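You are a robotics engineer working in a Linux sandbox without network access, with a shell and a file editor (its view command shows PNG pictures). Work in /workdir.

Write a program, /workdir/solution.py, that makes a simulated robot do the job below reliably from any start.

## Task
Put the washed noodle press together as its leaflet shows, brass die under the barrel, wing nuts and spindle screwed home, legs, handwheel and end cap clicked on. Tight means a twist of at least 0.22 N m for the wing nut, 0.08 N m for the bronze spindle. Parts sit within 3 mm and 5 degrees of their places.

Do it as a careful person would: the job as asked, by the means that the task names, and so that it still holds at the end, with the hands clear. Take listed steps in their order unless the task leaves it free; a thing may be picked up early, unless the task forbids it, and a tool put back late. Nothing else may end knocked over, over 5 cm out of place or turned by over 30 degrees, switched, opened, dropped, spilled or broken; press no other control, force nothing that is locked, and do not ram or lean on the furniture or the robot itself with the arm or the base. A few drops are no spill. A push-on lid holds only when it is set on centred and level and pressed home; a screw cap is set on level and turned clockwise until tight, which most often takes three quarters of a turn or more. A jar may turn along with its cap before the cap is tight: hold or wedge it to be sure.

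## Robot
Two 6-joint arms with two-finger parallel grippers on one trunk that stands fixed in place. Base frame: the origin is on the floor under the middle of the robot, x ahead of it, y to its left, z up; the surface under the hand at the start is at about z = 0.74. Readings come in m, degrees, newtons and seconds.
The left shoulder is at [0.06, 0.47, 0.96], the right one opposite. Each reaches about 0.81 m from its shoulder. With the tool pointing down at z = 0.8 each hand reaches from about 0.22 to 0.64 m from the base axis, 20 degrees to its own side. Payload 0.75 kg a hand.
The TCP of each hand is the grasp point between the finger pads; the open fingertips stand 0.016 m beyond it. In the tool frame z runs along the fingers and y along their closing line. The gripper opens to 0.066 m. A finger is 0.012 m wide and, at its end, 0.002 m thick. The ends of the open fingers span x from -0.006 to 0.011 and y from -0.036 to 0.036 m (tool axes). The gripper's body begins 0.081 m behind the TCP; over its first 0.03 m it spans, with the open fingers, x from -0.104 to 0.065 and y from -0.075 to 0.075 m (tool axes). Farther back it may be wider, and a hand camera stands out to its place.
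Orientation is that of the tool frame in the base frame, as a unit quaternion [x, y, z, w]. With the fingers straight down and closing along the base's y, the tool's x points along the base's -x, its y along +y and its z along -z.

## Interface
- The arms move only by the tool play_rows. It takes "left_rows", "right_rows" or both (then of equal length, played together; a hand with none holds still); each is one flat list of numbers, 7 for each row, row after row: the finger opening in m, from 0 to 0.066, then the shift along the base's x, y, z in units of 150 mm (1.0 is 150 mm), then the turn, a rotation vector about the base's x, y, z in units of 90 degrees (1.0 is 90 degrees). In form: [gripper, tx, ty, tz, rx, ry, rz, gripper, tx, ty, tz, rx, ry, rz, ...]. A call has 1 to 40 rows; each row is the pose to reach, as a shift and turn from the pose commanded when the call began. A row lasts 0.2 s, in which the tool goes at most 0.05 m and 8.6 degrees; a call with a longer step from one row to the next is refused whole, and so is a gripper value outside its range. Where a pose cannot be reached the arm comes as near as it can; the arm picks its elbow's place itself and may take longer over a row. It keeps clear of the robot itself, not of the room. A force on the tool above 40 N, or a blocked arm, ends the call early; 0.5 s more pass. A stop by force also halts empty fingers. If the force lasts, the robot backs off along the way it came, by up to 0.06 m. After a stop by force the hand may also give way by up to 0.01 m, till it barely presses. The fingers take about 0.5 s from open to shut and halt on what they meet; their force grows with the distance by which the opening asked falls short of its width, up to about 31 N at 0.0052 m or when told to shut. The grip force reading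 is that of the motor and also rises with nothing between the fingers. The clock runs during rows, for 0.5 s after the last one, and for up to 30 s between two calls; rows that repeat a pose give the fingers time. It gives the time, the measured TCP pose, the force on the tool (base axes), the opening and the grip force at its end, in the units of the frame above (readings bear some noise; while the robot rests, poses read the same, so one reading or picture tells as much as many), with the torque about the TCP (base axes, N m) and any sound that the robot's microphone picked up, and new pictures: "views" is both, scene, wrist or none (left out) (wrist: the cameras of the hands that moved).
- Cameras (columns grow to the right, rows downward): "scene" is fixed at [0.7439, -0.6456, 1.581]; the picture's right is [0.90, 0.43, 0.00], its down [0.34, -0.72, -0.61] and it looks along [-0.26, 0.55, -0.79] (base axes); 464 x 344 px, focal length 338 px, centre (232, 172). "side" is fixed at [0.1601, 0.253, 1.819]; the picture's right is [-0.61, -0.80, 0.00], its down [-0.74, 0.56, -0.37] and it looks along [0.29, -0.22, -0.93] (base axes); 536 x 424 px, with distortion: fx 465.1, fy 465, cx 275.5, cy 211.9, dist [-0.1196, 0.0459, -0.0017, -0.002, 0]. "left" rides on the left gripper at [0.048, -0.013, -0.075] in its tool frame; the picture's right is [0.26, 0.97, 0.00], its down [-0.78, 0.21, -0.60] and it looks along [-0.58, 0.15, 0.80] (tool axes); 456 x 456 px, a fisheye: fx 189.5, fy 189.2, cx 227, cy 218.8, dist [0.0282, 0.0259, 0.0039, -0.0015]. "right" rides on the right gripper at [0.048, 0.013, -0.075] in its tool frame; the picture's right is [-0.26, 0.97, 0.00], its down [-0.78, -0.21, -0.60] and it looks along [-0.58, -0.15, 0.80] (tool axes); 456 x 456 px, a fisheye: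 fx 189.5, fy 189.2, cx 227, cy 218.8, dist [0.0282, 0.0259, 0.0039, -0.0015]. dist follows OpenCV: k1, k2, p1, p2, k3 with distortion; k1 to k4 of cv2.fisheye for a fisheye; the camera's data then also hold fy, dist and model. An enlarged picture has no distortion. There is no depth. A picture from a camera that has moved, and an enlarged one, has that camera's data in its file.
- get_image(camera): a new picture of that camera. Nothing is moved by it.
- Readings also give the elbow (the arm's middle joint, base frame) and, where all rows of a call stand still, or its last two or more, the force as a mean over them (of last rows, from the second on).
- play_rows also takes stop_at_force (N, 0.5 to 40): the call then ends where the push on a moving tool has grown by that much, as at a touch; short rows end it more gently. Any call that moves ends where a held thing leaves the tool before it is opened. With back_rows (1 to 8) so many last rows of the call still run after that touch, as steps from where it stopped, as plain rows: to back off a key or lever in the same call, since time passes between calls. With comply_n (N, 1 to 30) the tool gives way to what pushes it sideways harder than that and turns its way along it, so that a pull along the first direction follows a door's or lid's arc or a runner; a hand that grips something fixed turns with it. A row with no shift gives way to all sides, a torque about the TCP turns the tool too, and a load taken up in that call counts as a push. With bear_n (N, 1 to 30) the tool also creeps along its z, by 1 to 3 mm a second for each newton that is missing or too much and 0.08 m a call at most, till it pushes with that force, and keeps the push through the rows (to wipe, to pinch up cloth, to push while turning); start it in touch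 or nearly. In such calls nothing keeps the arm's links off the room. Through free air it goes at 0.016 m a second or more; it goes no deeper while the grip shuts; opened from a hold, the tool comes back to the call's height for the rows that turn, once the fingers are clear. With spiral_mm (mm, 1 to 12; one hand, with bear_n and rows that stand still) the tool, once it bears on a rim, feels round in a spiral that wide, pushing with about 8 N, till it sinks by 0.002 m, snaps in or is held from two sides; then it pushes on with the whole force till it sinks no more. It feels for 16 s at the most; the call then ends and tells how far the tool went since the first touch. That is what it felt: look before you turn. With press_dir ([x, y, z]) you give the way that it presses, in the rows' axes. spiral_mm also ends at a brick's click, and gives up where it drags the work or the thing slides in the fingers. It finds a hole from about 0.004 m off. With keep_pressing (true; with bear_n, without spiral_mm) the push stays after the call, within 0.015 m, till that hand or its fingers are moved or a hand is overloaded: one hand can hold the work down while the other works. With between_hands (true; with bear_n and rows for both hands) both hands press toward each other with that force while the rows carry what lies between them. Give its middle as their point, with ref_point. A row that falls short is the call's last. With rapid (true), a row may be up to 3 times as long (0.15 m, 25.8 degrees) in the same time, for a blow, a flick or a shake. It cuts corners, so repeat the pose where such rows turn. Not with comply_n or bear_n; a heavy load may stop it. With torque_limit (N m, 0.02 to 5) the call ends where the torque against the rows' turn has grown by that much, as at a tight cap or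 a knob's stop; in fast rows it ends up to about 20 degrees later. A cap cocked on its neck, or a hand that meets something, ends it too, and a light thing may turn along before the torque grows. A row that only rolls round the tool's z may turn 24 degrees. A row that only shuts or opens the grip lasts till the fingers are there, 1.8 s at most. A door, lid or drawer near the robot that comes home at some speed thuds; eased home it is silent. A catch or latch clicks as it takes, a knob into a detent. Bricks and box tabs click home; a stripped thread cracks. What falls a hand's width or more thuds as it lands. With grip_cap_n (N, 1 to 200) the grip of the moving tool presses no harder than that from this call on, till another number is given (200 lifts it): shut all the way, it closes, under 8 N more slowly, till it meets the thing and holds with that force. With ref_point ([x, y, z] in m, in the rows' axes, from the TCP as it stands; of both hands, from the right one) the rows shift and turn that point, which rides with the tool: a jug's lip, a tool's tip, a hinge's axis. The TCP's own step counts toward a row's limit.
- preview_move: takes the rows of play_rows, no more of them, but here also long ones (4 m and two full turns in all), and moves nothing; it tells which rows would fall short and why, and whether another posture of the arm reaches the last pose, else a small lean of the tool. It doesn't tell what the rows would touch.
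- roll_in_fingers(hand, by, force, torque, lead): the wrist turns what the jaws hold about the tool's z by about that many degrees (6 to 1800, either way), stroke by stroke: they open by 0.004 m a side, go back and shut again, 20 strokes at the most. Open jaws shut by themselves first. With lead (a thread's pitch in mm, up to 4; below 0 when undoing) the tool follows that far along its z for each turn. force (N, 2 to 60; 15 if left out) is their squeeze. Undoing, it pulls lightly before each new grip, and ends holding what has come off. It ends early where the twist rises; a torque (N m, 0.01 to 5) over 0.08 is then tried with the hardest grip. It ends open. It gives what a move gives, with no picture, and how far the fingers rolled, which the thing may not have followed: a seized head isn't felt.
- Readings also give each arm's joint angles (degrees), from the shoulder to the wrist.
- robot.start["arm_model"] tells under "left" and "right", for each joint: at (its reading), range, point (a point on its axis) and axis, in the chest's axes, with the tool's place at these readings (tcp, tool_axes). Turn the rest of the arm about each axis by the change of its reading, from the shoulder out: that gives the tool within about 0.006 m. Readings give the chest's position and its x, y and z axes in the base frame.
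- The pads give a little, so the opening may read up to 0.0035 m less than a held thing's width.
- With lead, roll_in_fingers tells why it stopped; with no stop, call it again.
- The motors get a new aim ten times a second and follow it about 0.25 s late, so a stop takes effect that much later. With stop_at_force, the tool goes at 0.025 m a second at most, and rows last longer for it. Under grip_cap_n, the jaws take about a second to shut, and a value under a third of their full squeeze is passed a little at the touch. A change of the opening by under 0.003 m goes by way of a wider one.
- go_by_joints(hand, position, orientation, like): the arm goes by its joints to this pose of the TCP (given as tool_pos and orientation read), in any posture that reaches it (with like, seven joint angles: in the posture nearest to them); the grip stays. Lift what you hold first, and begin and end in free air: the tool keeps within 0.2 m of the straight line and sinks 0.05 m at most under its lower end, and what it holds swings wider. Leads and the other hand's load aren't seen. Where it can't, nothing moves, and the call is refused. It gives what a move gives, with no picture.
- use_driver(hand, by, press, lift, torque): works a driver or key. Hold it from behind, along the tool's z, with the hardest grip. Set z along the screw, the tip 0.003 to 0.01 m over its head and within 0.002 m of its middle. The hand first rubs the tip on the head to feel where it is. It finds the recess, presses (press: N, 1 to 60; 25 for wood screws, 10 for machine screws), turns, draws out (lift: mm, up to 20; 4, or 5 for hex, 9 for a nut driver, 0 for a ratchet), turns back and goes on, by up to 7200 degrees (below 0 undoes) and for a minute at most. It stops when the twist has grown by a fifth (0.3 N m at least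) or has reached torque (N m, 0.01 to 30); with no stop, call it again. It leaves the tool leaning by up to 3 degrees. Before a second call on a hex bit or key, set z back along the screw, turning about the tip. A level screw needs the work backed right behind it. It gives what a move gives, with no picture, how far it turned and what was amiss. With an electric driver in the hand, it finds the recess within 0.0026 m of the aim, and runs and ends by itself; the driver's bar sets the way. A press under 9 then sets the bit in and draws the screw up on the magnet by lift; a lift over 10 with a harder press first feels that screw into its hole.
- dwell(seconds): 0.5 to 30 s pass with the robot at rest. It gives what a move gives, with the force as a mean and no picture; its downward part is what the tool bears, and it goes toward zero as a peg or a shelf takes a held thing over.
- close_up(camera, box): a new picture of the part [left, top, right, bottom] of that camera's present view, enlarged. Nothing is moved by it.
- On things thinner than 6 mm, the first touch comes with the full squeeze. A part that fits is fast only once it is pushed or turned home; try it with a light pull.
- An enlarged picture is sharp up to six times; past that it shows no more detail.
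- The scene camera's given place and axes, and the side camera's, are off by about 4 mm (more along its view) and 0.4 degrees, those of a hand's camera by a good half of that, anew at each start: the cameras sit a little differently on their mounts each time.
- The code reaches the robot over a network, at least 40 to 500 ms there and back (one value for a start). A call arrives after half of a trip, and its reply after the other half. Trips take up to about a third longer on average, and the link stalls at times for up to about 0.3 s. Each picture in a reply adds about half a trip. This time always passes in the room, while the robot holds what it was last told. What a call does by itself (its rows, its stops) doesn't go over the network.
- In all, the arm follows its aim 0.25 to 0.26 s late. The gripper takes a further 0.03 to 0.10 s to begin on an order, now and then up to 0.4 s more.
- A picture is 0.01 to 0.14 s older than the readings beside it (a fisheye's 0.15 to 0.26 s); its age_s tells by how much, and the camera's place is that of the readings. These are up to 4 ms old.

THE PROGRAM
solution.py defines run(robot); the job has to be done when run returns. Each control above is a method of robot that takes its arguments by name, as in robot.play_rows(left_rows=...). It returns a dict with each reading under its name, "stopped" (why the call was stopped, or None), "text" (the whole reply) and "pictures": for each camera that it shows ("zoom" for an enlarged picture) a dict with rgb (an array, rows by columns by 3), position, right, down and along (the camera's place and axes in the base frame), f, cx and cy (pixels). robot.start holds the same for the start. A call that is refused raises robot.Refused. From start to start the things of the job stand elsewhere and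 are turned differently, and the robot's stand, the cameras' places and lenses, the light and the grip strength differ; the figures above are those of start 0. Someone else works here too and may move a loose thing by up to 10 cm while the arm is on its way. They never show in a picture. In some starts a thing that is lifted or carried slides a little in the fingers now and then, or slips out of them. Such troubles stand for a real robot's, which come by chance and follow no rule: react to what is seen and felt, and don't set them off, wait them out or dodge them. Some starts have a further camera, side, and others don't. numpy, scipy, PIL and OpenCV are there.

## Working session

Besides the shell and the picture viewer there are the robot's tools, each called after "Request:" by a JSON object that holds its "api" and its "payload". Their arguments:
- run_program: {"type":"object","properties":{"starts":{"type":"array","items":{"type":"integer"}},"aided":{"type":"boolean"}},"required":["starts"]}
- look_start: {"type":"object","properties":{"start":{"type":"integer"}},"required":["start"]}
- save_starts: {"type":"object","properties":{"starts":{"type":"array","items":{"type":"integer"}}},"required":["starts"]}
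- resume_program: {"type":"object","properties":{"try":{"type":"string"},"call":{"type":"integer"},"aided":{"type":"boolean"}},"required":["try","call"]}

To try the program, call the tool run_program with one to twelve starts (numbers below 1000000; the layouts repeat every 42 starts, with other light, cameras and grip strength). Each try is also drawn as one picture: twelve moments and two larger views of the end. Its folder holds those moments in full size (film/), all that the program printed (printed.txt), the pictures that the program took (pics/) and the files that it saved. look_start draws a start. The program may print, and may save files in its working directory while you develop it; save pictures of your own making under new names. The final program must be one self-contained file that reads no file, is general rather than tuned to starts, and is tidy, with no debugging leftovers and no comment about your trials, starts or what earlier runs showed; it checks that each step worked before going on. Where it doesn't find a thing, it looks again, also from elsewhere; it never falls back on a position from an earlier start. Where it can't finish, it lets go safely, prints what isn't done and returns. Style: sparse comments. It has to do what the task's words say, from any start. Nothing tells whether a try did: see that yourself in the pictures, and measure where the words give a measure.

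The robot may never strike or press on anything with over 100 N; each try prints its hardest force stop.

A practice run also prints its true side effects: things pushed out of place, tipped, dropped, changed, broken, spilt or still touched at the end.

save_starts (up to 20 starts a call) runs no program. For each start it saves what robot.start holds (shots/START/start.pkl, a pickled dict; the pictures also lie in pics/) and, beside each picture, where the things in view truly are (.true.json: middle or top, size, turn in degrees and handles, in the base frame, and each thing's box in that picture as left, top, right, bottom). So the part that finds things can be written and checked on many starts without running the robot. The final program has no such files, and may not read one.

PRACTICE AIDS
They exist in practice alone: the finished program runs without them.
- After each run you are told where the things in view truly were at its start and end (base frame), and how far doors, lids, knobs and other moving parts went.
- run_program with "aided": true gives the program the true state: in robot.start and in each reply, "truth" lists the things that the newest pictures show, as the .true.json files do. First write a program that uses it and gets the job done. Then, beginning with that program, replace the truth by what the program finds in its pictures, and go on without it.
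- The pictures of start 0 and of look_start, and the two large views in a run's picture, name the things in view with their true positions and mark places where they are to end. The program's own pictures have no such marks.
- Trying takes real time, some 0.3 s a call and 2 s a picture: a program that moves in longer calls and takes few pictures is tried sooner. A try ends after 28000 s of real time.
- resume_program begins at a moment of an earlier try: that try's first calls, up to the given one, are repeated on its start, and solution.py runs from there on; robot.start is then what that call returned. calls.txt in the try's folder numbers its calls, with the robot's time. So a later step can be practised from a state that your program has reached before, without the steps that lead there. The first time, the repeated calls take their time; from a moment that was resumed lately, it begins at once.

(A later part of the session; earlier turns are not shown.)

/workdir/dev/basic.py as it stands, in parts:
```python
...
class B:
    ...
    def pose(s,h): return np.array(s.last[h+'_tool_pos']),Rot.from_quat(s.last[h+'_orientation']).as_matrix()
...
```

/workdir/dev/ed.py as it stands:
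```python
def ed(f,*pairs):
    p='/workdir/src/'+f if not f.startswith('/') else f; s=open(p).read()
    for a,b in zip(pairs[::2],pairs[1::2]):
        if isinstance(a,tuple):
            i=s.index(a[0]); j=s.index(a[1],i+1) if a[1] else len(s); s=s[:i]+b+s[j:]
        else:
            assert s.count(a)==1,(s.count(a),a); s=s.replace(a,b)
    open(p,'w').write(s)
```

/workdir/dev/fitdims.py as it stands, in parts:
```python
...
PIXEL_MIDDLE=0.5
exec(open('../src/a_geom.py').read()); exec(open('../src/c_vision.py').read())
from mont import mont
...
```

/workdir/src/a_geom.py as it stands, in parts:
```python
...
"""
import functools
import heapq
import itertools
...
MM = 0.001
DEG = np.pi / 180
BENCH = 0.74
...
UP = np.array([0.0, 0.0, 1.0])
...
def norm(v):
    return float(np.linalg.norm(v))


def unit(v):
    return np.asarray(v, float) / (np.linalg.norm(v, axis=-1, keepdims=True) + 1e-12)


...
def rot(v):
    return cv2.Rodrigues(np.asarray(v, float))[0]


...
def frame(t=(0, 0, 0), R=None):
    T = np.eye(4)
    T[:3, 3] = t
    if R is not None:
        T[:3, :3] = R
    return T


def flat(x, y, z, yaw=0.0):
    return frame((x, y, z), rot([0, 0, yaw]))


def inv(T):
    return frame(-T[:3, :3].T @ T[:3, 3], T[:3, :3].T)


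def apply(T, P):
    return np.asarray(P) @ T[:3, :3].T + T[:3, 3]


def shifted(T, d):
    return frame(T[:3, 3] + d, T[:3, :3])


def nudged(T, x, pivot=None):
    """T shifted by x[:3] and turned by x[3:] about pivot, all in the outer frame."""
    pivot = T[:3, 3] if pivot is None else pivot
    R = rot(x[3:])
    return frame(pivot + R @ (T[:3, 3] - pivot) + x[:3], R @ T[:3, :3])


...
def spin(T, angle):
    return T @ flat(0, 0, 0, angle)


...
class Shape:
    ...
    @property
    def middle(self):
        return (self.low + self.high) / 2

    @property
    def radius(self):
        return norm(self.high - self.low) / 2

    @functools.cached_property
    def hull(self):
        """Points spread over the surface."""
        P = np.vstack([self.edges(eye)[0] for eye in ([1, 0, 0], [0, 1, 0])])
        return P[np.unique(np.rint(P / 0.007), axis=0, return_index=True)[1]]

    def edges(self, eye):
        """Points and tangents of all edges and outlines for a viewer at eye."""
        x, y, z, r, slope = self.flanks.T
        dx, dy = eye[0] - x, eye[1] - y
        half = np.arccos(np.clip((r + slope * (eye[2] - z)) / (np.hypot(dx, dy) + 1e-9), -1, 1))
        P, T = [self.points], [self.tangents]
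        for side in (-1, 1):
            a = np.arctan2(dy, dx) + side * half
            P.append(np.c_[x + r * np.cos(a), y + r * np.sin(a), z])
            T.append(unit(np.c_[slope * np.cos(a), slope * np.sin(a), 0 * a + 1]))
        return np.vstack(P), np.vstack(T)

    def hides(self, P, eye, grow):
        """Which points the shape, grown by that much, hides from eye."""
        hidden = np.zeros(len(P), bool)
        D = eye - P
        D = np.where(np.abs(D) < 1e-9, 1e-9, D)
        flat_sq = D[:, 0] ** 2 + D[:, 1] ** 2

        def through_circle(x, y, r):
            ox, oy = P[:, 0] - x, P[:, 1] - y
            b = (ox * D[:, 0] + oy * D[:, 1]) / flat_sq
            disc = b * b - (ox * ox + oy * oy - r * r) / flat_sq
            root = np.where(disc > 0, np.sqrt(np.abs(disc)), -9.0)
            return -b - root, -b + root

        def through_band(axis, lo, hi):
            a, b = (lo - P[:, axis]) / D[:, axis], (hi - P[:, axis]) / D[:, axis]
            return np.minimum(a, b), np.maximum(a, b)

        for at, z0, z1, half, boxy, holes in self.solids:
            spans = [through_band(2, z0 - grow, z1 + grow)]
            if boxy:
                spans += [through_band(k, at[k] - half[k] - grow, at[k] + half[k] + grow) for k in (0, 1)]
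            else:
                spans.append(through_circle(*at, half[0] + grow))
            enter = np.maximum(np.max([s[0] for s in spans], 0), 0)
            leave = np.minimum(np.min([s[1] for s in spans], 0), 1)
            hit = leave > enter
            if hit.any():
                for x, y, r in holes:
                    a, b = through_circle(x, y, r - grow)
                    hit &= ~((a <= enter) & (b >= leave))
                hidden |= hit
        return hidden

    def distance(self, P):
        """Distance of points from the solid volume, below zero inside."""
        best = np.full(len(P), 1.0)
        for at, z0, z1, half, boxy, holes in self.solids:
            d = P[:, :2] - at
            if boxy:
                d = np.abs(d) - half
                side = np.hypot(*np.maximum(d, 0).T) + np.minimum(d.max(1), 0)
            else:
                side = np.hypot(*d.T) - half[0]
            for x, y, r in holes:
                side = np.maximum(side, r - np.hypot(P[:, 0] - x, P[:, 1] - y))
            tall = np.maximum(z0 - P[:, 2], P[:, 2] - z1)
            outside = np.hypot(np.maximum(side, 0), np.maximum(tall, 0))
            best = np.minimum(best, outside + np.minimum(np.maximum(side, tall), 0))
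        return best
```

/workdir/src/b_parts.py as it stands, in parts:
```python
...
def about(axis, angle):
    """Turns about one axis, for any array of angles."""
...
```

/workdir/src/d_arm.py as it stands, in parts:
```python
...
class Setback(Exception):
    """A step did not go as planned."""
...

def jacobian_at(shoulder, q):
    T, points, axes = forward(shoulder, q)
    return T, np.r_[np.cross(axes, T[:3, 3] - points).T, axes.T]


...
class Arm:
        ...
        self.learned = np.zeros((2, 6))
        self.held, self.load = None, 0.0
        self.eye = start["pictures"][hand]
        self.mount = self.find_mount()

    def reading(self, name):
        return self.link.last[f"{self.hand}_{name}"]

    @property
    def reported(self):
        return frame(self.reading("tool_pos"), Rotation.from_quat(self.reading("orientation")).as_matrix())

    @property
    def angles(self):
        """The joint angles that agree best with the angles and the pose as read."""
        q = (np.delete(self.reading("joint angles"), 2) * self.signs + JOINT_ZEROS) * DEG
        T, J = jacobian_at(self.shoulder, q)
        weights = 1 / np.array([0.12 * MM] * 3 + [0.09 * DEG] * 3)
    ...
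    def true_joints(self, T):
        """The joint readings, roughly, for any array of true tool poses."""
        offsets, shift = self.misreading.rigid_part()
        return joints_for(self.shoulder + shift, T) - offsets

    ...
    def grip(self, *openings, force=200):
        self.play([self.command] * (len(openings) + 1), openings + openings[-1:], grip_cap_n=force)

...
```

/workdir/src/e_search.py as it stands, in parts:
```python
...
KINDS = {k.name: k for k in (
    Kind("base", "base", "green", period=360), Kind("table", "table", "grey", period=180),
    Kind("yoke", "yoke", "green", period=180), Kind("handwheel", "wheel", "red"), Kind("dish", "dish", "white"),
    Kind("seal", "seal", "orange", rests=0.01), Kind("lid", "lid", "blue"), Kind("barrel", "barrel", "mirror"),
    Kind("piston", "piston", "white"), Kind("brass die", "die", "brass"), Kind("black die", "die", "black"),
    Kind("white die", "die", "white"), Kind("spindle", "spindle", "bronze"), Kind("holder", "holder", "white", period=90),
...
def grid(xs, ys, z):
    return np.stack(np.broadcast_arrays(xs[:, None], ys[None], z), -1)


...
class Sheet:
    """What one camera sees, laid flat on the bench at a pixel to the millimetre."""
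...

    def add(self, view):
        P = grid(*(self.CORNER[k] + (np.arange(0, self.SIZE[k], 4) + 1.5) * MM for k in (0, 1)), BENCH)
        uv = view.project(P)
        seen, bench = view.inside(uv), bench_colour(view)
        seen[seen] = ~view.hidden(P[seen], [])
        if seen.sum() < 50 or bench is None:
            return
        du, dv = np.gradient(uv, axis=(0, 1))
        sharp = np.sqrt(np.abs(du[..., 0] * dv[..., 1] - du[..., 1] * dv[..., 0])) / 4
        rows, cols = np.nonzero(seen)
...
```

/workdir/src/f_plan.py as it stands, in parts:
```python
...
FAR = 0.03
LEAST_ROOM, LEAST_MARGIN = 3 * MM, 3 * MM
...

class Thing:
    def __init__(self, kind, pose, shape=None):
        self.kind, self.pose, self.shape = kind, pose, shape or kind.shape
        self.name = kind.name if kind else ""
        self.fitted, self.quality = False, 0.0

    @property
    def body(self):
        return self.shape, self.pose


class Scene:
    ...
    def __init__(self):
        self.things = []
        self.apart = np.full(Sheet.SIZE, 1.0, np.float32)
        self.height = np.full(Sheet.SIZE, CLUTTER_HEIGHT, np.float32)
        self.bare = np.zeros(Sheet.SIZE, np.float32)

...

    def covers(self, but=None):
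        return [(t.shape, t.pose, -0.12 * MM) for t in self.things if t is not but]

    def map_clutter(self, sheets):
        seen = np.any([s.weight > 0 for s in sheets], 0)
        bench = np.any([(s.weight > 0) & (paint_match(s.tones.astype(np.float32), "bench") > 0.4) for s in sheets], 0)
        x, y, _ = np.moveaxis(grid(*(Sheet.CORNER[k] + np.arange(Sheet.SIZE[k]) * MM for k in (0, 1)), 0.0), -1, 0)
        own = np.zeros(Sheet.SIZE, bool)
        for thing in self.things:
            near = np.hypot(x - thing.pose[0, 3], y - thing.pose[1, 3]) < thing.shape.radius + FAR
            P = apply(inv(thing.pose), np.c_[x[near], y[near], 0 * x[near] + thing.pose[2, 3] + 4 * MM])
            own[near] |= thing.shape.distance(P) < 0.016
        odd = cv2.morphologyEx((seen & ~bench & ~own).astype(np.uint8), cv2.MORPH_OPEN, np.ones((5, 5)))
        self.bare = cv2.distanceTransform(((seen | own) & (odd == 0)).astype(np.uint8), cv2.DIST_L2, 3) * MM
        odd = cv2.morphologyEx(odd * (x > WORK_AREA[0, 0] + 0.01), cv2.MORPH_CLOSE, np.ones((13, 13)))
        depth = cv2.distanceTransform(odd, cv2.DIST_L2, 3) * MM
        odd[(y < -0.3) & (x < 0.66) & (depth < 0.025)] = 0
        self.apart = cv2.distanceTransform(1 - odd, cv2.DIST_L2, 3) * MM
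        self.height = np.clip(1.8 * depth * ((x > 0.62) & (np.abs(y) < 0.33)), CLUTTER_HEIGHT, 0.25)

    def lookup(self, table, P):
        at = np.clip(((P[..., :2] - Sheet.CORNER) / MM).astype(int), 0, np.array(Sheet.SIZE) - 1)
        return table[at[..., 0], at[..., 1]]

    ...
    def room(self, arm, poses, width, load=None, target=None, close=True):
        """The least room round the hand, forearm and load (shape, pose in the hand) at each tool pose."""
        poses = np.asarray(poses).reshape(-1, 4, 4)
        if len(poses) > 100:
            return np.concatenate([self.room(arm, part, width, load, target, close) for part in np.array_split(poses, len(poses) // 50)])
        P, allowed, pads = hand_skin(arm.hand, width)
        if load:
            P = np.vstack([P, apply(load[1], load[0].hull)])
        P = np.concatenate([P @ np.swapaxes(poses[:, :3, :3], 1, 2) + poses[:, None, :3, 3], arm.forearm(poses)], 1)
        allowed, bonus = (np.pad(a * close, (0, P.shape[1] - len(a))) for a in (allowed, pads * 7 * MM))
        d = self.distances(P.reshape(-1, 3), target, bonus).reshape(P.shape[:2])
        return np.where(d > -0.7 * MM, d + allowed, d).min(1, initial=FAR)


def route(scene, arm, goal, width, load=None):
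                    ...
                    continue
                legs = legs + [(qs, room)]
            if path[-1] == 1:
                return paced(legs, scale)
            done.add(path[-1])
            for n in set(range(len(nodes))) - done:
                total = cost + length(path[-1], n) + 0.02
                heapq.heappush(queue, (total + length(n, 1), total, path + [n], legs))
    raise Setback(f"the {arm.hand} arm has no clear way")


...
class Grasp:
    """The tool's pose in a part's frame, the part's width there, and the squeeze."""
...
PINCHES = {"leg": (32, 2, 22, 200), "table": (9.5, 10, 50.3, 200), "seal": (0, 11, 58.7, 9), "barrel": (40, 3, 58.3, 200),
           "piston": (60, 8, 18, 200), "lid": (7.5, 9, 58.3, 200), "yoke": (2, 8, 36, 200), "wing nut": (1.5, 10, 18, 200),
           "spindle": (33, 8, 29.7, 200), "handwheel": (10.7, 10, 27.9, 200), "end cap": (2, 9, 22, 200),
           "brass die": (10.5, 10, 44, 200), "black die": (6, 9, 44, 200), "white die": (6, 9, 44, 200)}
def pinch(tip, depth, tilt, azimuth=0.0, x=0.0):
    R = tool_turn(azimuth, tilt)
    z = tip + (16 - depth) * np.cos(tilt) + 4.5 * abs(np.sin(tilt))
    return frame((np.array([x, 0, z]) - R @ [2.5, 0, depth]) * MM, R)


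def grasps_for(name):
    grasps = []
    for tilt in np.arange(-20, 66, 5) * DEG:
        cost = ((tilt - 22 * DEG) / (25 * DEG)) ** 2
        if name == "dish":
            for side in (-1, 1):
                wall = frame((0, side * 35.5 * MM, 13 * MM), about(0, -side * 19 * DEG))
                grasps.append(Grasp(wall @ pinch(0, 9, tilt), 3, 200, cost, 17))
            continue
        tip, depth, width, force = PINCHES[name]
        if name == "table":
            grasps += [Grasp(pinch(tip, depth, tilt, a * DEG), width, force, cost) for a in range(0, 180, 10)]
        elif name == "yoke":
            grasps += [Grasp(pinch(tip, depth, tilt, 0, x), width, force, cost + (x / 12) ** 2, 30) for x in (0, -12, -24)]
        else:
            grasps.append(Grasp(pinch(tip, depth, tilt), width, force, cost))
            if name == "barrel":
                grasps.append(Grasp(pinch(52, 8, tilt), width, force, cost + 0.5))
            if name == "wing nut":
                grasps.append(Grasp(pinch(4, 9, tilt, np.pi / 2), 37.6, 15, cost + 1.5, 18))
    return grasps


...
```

```bash
cd /workdir; rm -rf bak/src_b; cp -r src bak/src_b; cd dev; cat > /tmp/e1.py <<'E'
from ed import ed
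ed('a_geom.py','import functools\n','import contextlib\nimport copy\nimport functools\n')
ed('f_plan.py',
('class Thing:','    @property\n    def body'),'''class Thing:
    """A thing with its pose: in the room, or in the hand while it is held."""

    def __init__(self, kind, pose, shape=None):
        self.kind, self.pose, self.shape = kind, pose, shape or kind.shape
        self.name, self.faintest = (kind.name, kind.faintest) if kind else ("", 0.0)
        self.fitted, self.quality = False, 0.0

''',
'''        self.things = []
        self.apart''','''        self.things, self.daring = [], 0.0
        self.apart''',
'''    def covers(self, but=None):''','''    @contextlib.contextmanager
    def changed(self, added=(), gone=()):
        before = self.things
        self.things = [t for t in before if t not in gone and t not in added] + list(added)
        try:
            yield
        finally:
            self.things = before

    def covers(self, but=None):''',
('        x, y, _ = np.moveaxis(grid(*(Sheet.CORNER','        odd = cv2.morphologyEx((seen'),'''        x, y, _ = np.moveaxis(Sheet.places(), -1, 0)
        own = np.any([self.footprint(thing) for thing in self.things], 0)
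''',
'''    def map_clutter(self, sheets):''','''    @staticmethod
    def footprint(thing):
        P = Sheet.places() + UP * (thing.pose[2, 3] + 4 * MM)
        near = np.linalg.norm(P - thing.pose[:3, 3], axis=-1) < 2 * thing.shape.radius + FAR
        near[near] = thing.shape.distance(apply(inv(thing.pose), P[near])) < 0.016
        return near

    def add_found(self, thing):
        """Adds a thing that may have been taken for clutter."""
        self.things.append(thing)
        self.apart = cv2.distanceTransform(((self.apart > 0) | self.footprint(thing)).astype(np.uint8), cv2.DIST_L2, 3) * MM

    def map_clutter(self, sheets):''',
'return np.where(d > -0.7 * MM, d + allowed, d).min(1, initial=FAR)','return np.where(d > -0.7 * MM, d + allowed + self.daring, d).min(1, initial=FAR)',
('def grasps_for(name):',''),'''@functools.cache
def grasps_for(name):
    grasps = []
    for degrees in range(-20, 66, 5):
        tilt, cost = degrees * DEG, ((degrees - 22) / 25) ** 2
        if name == "dish":
            for side in (-1, 1):
                wall = frame((0, side * 35.5 * MM, 13 * MM), about(0, -side * 19 * DEG))
                grasps.append(Grasp(wall @ pinch(0, 9, tilt), 3, 200, cost, 17))
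            continue
        tip, depth, width, force = PINCHES[name]
        if name == "table":
            past_posts = (80, 90, 100) if degrees > 30 else (20, 30, 40, 50, 130, 140, 150, 160) if degrees < 20 else ()
            grasps += [Grasp(pinch(tip, depth, tilt, a * DEG), width, force, cost) for a in past_posts]
        elif name == "yoke":
            for x, higher in itertools.product((0, -12, -24, -34), (0, 3, 6) if degrees > 45 else (0,)):
                grasps.append(Grasp(pinch(tip + higher, depth, tilt, 0, x), width, force, cost + (x / 12) ** 2 + higher, 30))
        else:
            grasps.append(Grasp(pinch(tip, depth, tilt), width, force, cost))
            if name == "barrel":
                grasps.append(Grasp(pinch(52, 8, tilt), width, force, cost + 0.5))
            if name == "wing nut":
                grasps.append(Grasp(pinch(4, 9, tilt, np.pi / 2), 37.6, 15, cost + 1.5, 18))
    return grasps


def holds_for(name):
    """Ways to pull a large part over the bench: the table by a post, the yoke with the fingertips behind it."""
    if name == "table":
        ways = itertools.product((45, 75), range(0, 51, 10), range(0, 360, 20))
        return [Grasp(pinch(tip, 4, tilt * DEG, a * DEG, POST_X), 12.9, 200, tip / 50) for tip, tilt, a in ways]
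    holds = []
    for x, tilt in itertools.product((-24, -12, 0, 12, 24), np.arange(30, 56, 5) * DEG) if name == "yoke" else ():
        behind = 18 + 8.5 * np.tan(tilt + 12 * DEG) + 4 / np.cos(tilt + 12 * DEG) + 4.5 * np.cos(tilt)
        holds.append(Grasp(shifted(pinch(5, 16, tilt, np.pi / 2, x), [0, behind * MM, 0]), 44, 0, (x / 20) ** 2 + 2 * tilt, 0))
    return holds


def turns_of(period, skews=(0.0,)):
    """The turns of a part that a grasp may go by, with their costs."""
    turns = np.arange(0, 2 * np.pi - 1e-6, period or 10 * DEG)
    return (turns[:, None] + skews).ravel(), np.tile((np.array(skews) / (9 * DEG)) ** 2, len(turns))


def rate(scene, arm, grasps, place, turns, target=None, rise=0.0):
    """For each grasp the least cost of working at the part's pose place, and the part's pose turned to suit."""
    turned = place @ np.array([flat(0, 0, 0, a) for a in turns[0]])
    tools = turned[None] @ np.array([g.pose for g in grasps])[:, None]
    raised = tools.copy()
    raised[..., 2, 3] += rise
    margin = np.minimum(arm.margin(tools), arm.margin(raised)) + scene.daring
    q = arm.true_joints(tools)
    costs = (np.maximum(0.045 - margin, 0) / 0.02) ** 2 + (q[..., 3] / 1.1) ** 2 + (q[..., 5] / 2.0) ** 2 + 0.03 / np.maximum(margin, 1e-4) + turns[1]
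    costs[margin < LEAST_MARGIN] = np.inf
    widths = np.array([g.opening if target else g.release for g in grasps])
    for width in set(widths):
        test = np.isfinite(costs) & (widths == width)[:, None]
        if test.any():
            room = np.minimum(scene.room(arm, tools[test], width, target=target), scene.room(arm, (tools[test] + raised[test]) / 2, width, target=target))
            costs[test] += np.where(room < LEAST_ROOM, np.inf, (np.maximum(0.016 - room, 0) / 0.005) ** 2 + 0.01 / np.maximum(room - 2 * MM, 1e-4))
    return costs.min(1), turned[costs.argmin(1)]


def rate_takes(scene, arms, thing):
    """Each arm's rates for taking a thing. A yoke may be gripped askew, as it then swings flat to the pads."""
    skews = [0.0]
    with scene.changed([thing]):
        for side in (-1, 1) if thing.name == "yoke" and thing.pose[2, 3] < BENCH + 0.01 else ():
            skews += itertools.takewhile(lambda a: fits(scene, thing, spin(thing.pose, a), 5 * MM), side * DEG * np.array([10, 20, 30]))
        return [rate(scene, arm, grasps_for(thing.name), thing.pose, turns_of(thing.kind.period, skews), thing, 0.03) for arm in arms]


def standoff(scene, arm, aim, width, target):
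    """The shift from a grasp to a pose in free air along a straight way, and the least room on that way."""
    back, lengths, choices = -aim[:3, 2], np.arange(0.005, 0.16, 0.005), []
    for k, way in enumerate(unit([UP, UP + back, back, back * [1, 1, 0] + 0.4 * UP])):
        poses = np.array([shifted(aim, way * d) for d in lengths])
        tight = np.minimum.accumulate(scene.room(arm, poses, width, target=target))
        loose = scene.room(arm, poses, width, close=False)
        merit = 2 * np.minimum(tight, 0.011) + np.minimum(loose, 0.015) - 0.05 * lengths - 0.0004 * k
        barred = (lengths < 0.03) | (arm.margin(poses) + scene.daring < 0)
        best = (merit - barred).argmax()
        choices.append((merit[best] - barred[best], way * lengths[best], min(tight[best], loose[best]) - barred[best]))
    return max(choices, key=lambda c: c[0])[1:]


def fits(scene, thing, T, room):
    """Whether the thing would stand free on the bench at T."""
    foot = apply(T, thing.shape.hull[thing.shape.hull[:, 2] < 0.02] * [1, 1, 0] + UP * 6 * MM)
    lows = [other.shape.distance(apply(inv(other.pose), foot)).min() for other in scene.things if other is not thing]
    return min(lows) > room and scene.lookup(scene.bare, foot).min() > room - 3 * MM


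def rests_for(scene, thing):
    """Free places on the bench that both arms reach, roomiest first."""
    P = grid(np.arange(0.3, 0.62, 0.01), np.arange(-0.3, 0.4, 0.01), BENCH).reshape(-1, 3)
    room = scene.lookup(scene.bare, P)
    for other in scene.things:
        for z in (4 * MM, 12 * MM):
            room = np.minimum(room, other.shape.distance(apply(inv(other.pose), P + UP * z)))
    room = room - min(thing.shape.high[:2])
    merit, places = np.minimum(room, 0.06) - 0.15 * np.hypot(P[:, 0] - 0.33, P[:, 1]), []
    merit[room < 0.011] = -np.inf
    while len(places) < (6 if thing.kind.large else 10) and np.isfinite(merit.max()):
        places.append(P[merit.argmax()])
        merit[np.linalg.norm(P - places[-1], axis=1) < 0.04] = -np.inf
    rests = [flat(*p, a) for p in places for a in (np.arange(0, np.pi, 20 * DEG) if thing.kind.period else [0])]
    return [T for T in rests if not thing.kind.large or fits(scene, thing, T, 0.011)]


# ---------------------------------------------------------------- plans

HOVER = 9 * MM
DETOUR = 7.0


class Seat:
    """Where a part goes: its pose, the heights above it (mm) where it meets an opening, and the part that takes it up."""

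    def __init__(self, name, pose, entries=(), host=None, click=False, clear=0.0, force=0, any_way_round=False):
        self.name, self.pose, self.entries, self.host = name, pose, [e * MM for e in entries], host
        self.period = 0.0 if any_way_round else KINDS[name].period
        self.click, self.force = click, 24 if click else force
        self.clear = max([clear * MM] + self.entries)
        self.rise = self.clear + HOVER
        self.meant, self.part = None, None


class Plan:
    """One arm takes a thing, turned as source, with a grasp and carries or drags it to goal: its seat or a rest."""

    def __init__(self, cost=np.inf, thing=None, arm=None, grasp=None, source=None, goal=None):
        self.cost, self.thing, self.arm, self.grasp, self.source, self.goal = cost, thing, arm, grasp, source, goal
        self.resting = self.dragging = False
        self.gripped, self.misses = 0.0, 0


def cheapest(plans):
    return min(plans, key=lambda p: p.cost, default=Plan())


def way_cost(scene, plan, there, turned, width):
    """The cost of the open hand's way to or from a thing."""
    with scene.changed([there]):
        room = standoff(scene, plan.arm, turned @ plan.grasp.pose, width, there)[1]
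    return np.inf if room < 2 * MM else (max(0.007 - room, 0) / 0.002) ** 2


def best_plan(scene, arms, thing, takes, puts):
    """The cheapest carry in which the open hand also has a way to the thing and away from it."""
    grasps, best = grasps_for(thing.name), Plan()
    plans = [Plan(cost + grasp.cost, thing, arm, grasp, source, goal) for arm, (take, sources), (put, goals) in zip(arms, takes, puts)
             for cost, grasp, source, goal in zip(take + put, grasps, sources, goals)]
    for plan in sorted(plans, key=lambda p: p.cost)[:12]:
        if plan.cost < best.cost:
            plan.cost += way_cost(scene, plan, thing, plan.source, plan.grasp.opening)
            plan.cost += way_cost(scene, plan, Thing(thing.kind, plan.goal), plan.goal, plan.grasp.release)
            best = cheapest([best, plan])
    return best


def ease(scene, arms, thing):
    """The cost of lifting a thing and setting it down again."""
    takes = rate_takes(scene, arms, thing)
    with scene.changed(gone=[thing]):
        return best_plan(scene, arms, thing, takes, takes).cost


def drags_for(scene, arm, thing):
    """Straight pulls over free bench, with a turn where the fingers have a grip."""
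    holds = holds_for(thing.name)
    with scene.changed([thing]):
        costs, sources = rate(scene, arm, holds, thing.pose, turns_of(thing.kind.period), thing)
    plans = [Plan(cost + hold.cost, thing, arm, hold, source) for cost, hold, source in zip(costs, holds, sources) if np.isfinite(cost)]
    plans = sorted(plans, key=lambda p: p.cost)[:6]
    for plan in plans:
        plan.cost += way_cost(scene, plan, thing, plan.source, plan.grasp.opening)
    plan = cheapest(plans)
    if not np.isfinite(plan.cost):
        return
    tool, gripping = plan.source @ plan.grasp.pose, plan.grasp.force > 0
    back = unit((arm.shoulder - tool[:3, 3] if gripping else -tool[:3, 2]) * [1, 1, 0])
    for swing, turn in itertools.product((0, -0.6, 0.6) if gripping else (0, -0.25, 0.25), (0, -0.5, 0.5) if gripping else (0,)):
        for step in range(1, 15):
            goal = nudged(plan.source, np.r_[rot(UP * swing) @ back * 0.01 * step, UP * turn * min(1, step / 7)], tool[:3, 3])
            hand = goal @ plan.grasp.pose
            if not fits(scene, thing, goal, min(step, 4) * 2 * MM) or arm.margin(hand) < 0 or scene.room(arm, hand, plan.grasp.opening)[0] < 4 * MM:
                break
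            if step in (4, 7, 10, 14):
                drag = copy.copy(plan)
                drag.goal, drag.dragging = goal, True
                yield drag


def plan_move(scene, arms, thing, seat):
    """The plan that takes the thing to its seat; or, where that is much better, first to another place on the bench."""
    def least(*rates):
        return min(sum(costs for costs, _ in own).min() for own in zip(*rates))

    grasps, takes = grasps_for(thing.name), rate_takes(scene, arms, thing)
    with scene.changed(gone=[thing]):
        puts = [rate(scene, arm, grasps, seat.pose, turns_of(seat.period), None, seat.rise) for arm in arms]
        plan = best_plan(scene, arms, thing, takes, puts)
        floor = min((put + [g.cost for g in grasps]).min() for put, _ in puts)
        for rest in rests_for(scene, thing) if plan.cost > least(takes) + floor + DETOUR + 2 else ():
            stand_in = Thing(thing.kind, rest)
            there = rate_takes(scene, arms, stand_in)
            if least(takes, there) + least(there, puts) + DETOUR < plan.cost:
                first = best_plan(scene, arms, thing, takes, there)
                first.cost += best_plan(scene, arms, stand_in, there, puts).cost + DETOUR
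                first.resting = True
                plan = cheapest([plan, first])
        for arm in arms if thing.kind.large and thing.pose[2, 3] < BENCH + 0.01 and plan.cost > floor + 4 * DETOUR else ():
            for drag in drags_for(scene, arm, thing):
                stand_in = Thing(thing.kind, drag.goal)
                there = rate_takes(scene, arms, stand_in)
                drag.cost += min(best_plan(scene, arms, stand_in, there, puts).cost, 2 * least(there) + floor + 3 * DETOUR) + 2 * DETOUR
                plan = cheapest([plan, drag])
    return plan


def replan(scene, plan, seat):
    """Suits a carry to how the thing has come to lie in the hand; turns to a rest if the seat is out of reach or refuses."""
    arm, held, grasp = plan.arm, plan.thing, copy.copy(plan.grasp)
    grasp.pose = inv(held.pose)
    places = [] if plan.resting or plan.misses > 1 else [(seat, 0.0)]
    places += [(Seat(held.name, T), 100.0) for T in rests_for(scene, held)]
    places += [(Seat(held.name, plan.source), 120.0)] * bool(plan.source[2, 3] < BENCH + 0.015)
    rated = [(rate(scene, arm, [grasp], place.pose, turns_of(place.period), None, place.rise), extra) for place, extra in places]
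    options = [(costs[0] + extra, goals[0], extra > 0) for (costs, goals), extra in rated if np.isfinite(costs[0])]
    if not options:
        raise Stuck(f"there is no place to set the {held.name} down")
    _, plan.goal, plan.resting = min(options, key=lambda option: option[0])
''')
ed('e_search.py','    def add(self, view):\n','''    @classmethod
    def places(cls):
        return grid(*(cls.CORNER[k] + np.arange(cls.SIZE[k]) * MM for k in (0, 1)), 0.0)

    def add(self, view):
''')
ed('d_arm.py','''def jacobian_at(''','''class Stuck(Setback):
    """No move is found that has reach and room."""


def jacobian_at(''')
ed('f_plan.py','raise Setback(f"the {arm.hand} arm has no clear way")','raise Stuck(f"the {arm.hand} arm has no clear way")')
E
PYTHONPATH=. python3 /tmp/e1.py; grep -h -A8 'PLAN dish' ../runs/015*/log.txt | grep width
```

```text
213 401s width 3.50 31.40
182 284s width 3.50 33.10
217 364s width 3.30 33.40
211 373s width 2.20 19.90
```

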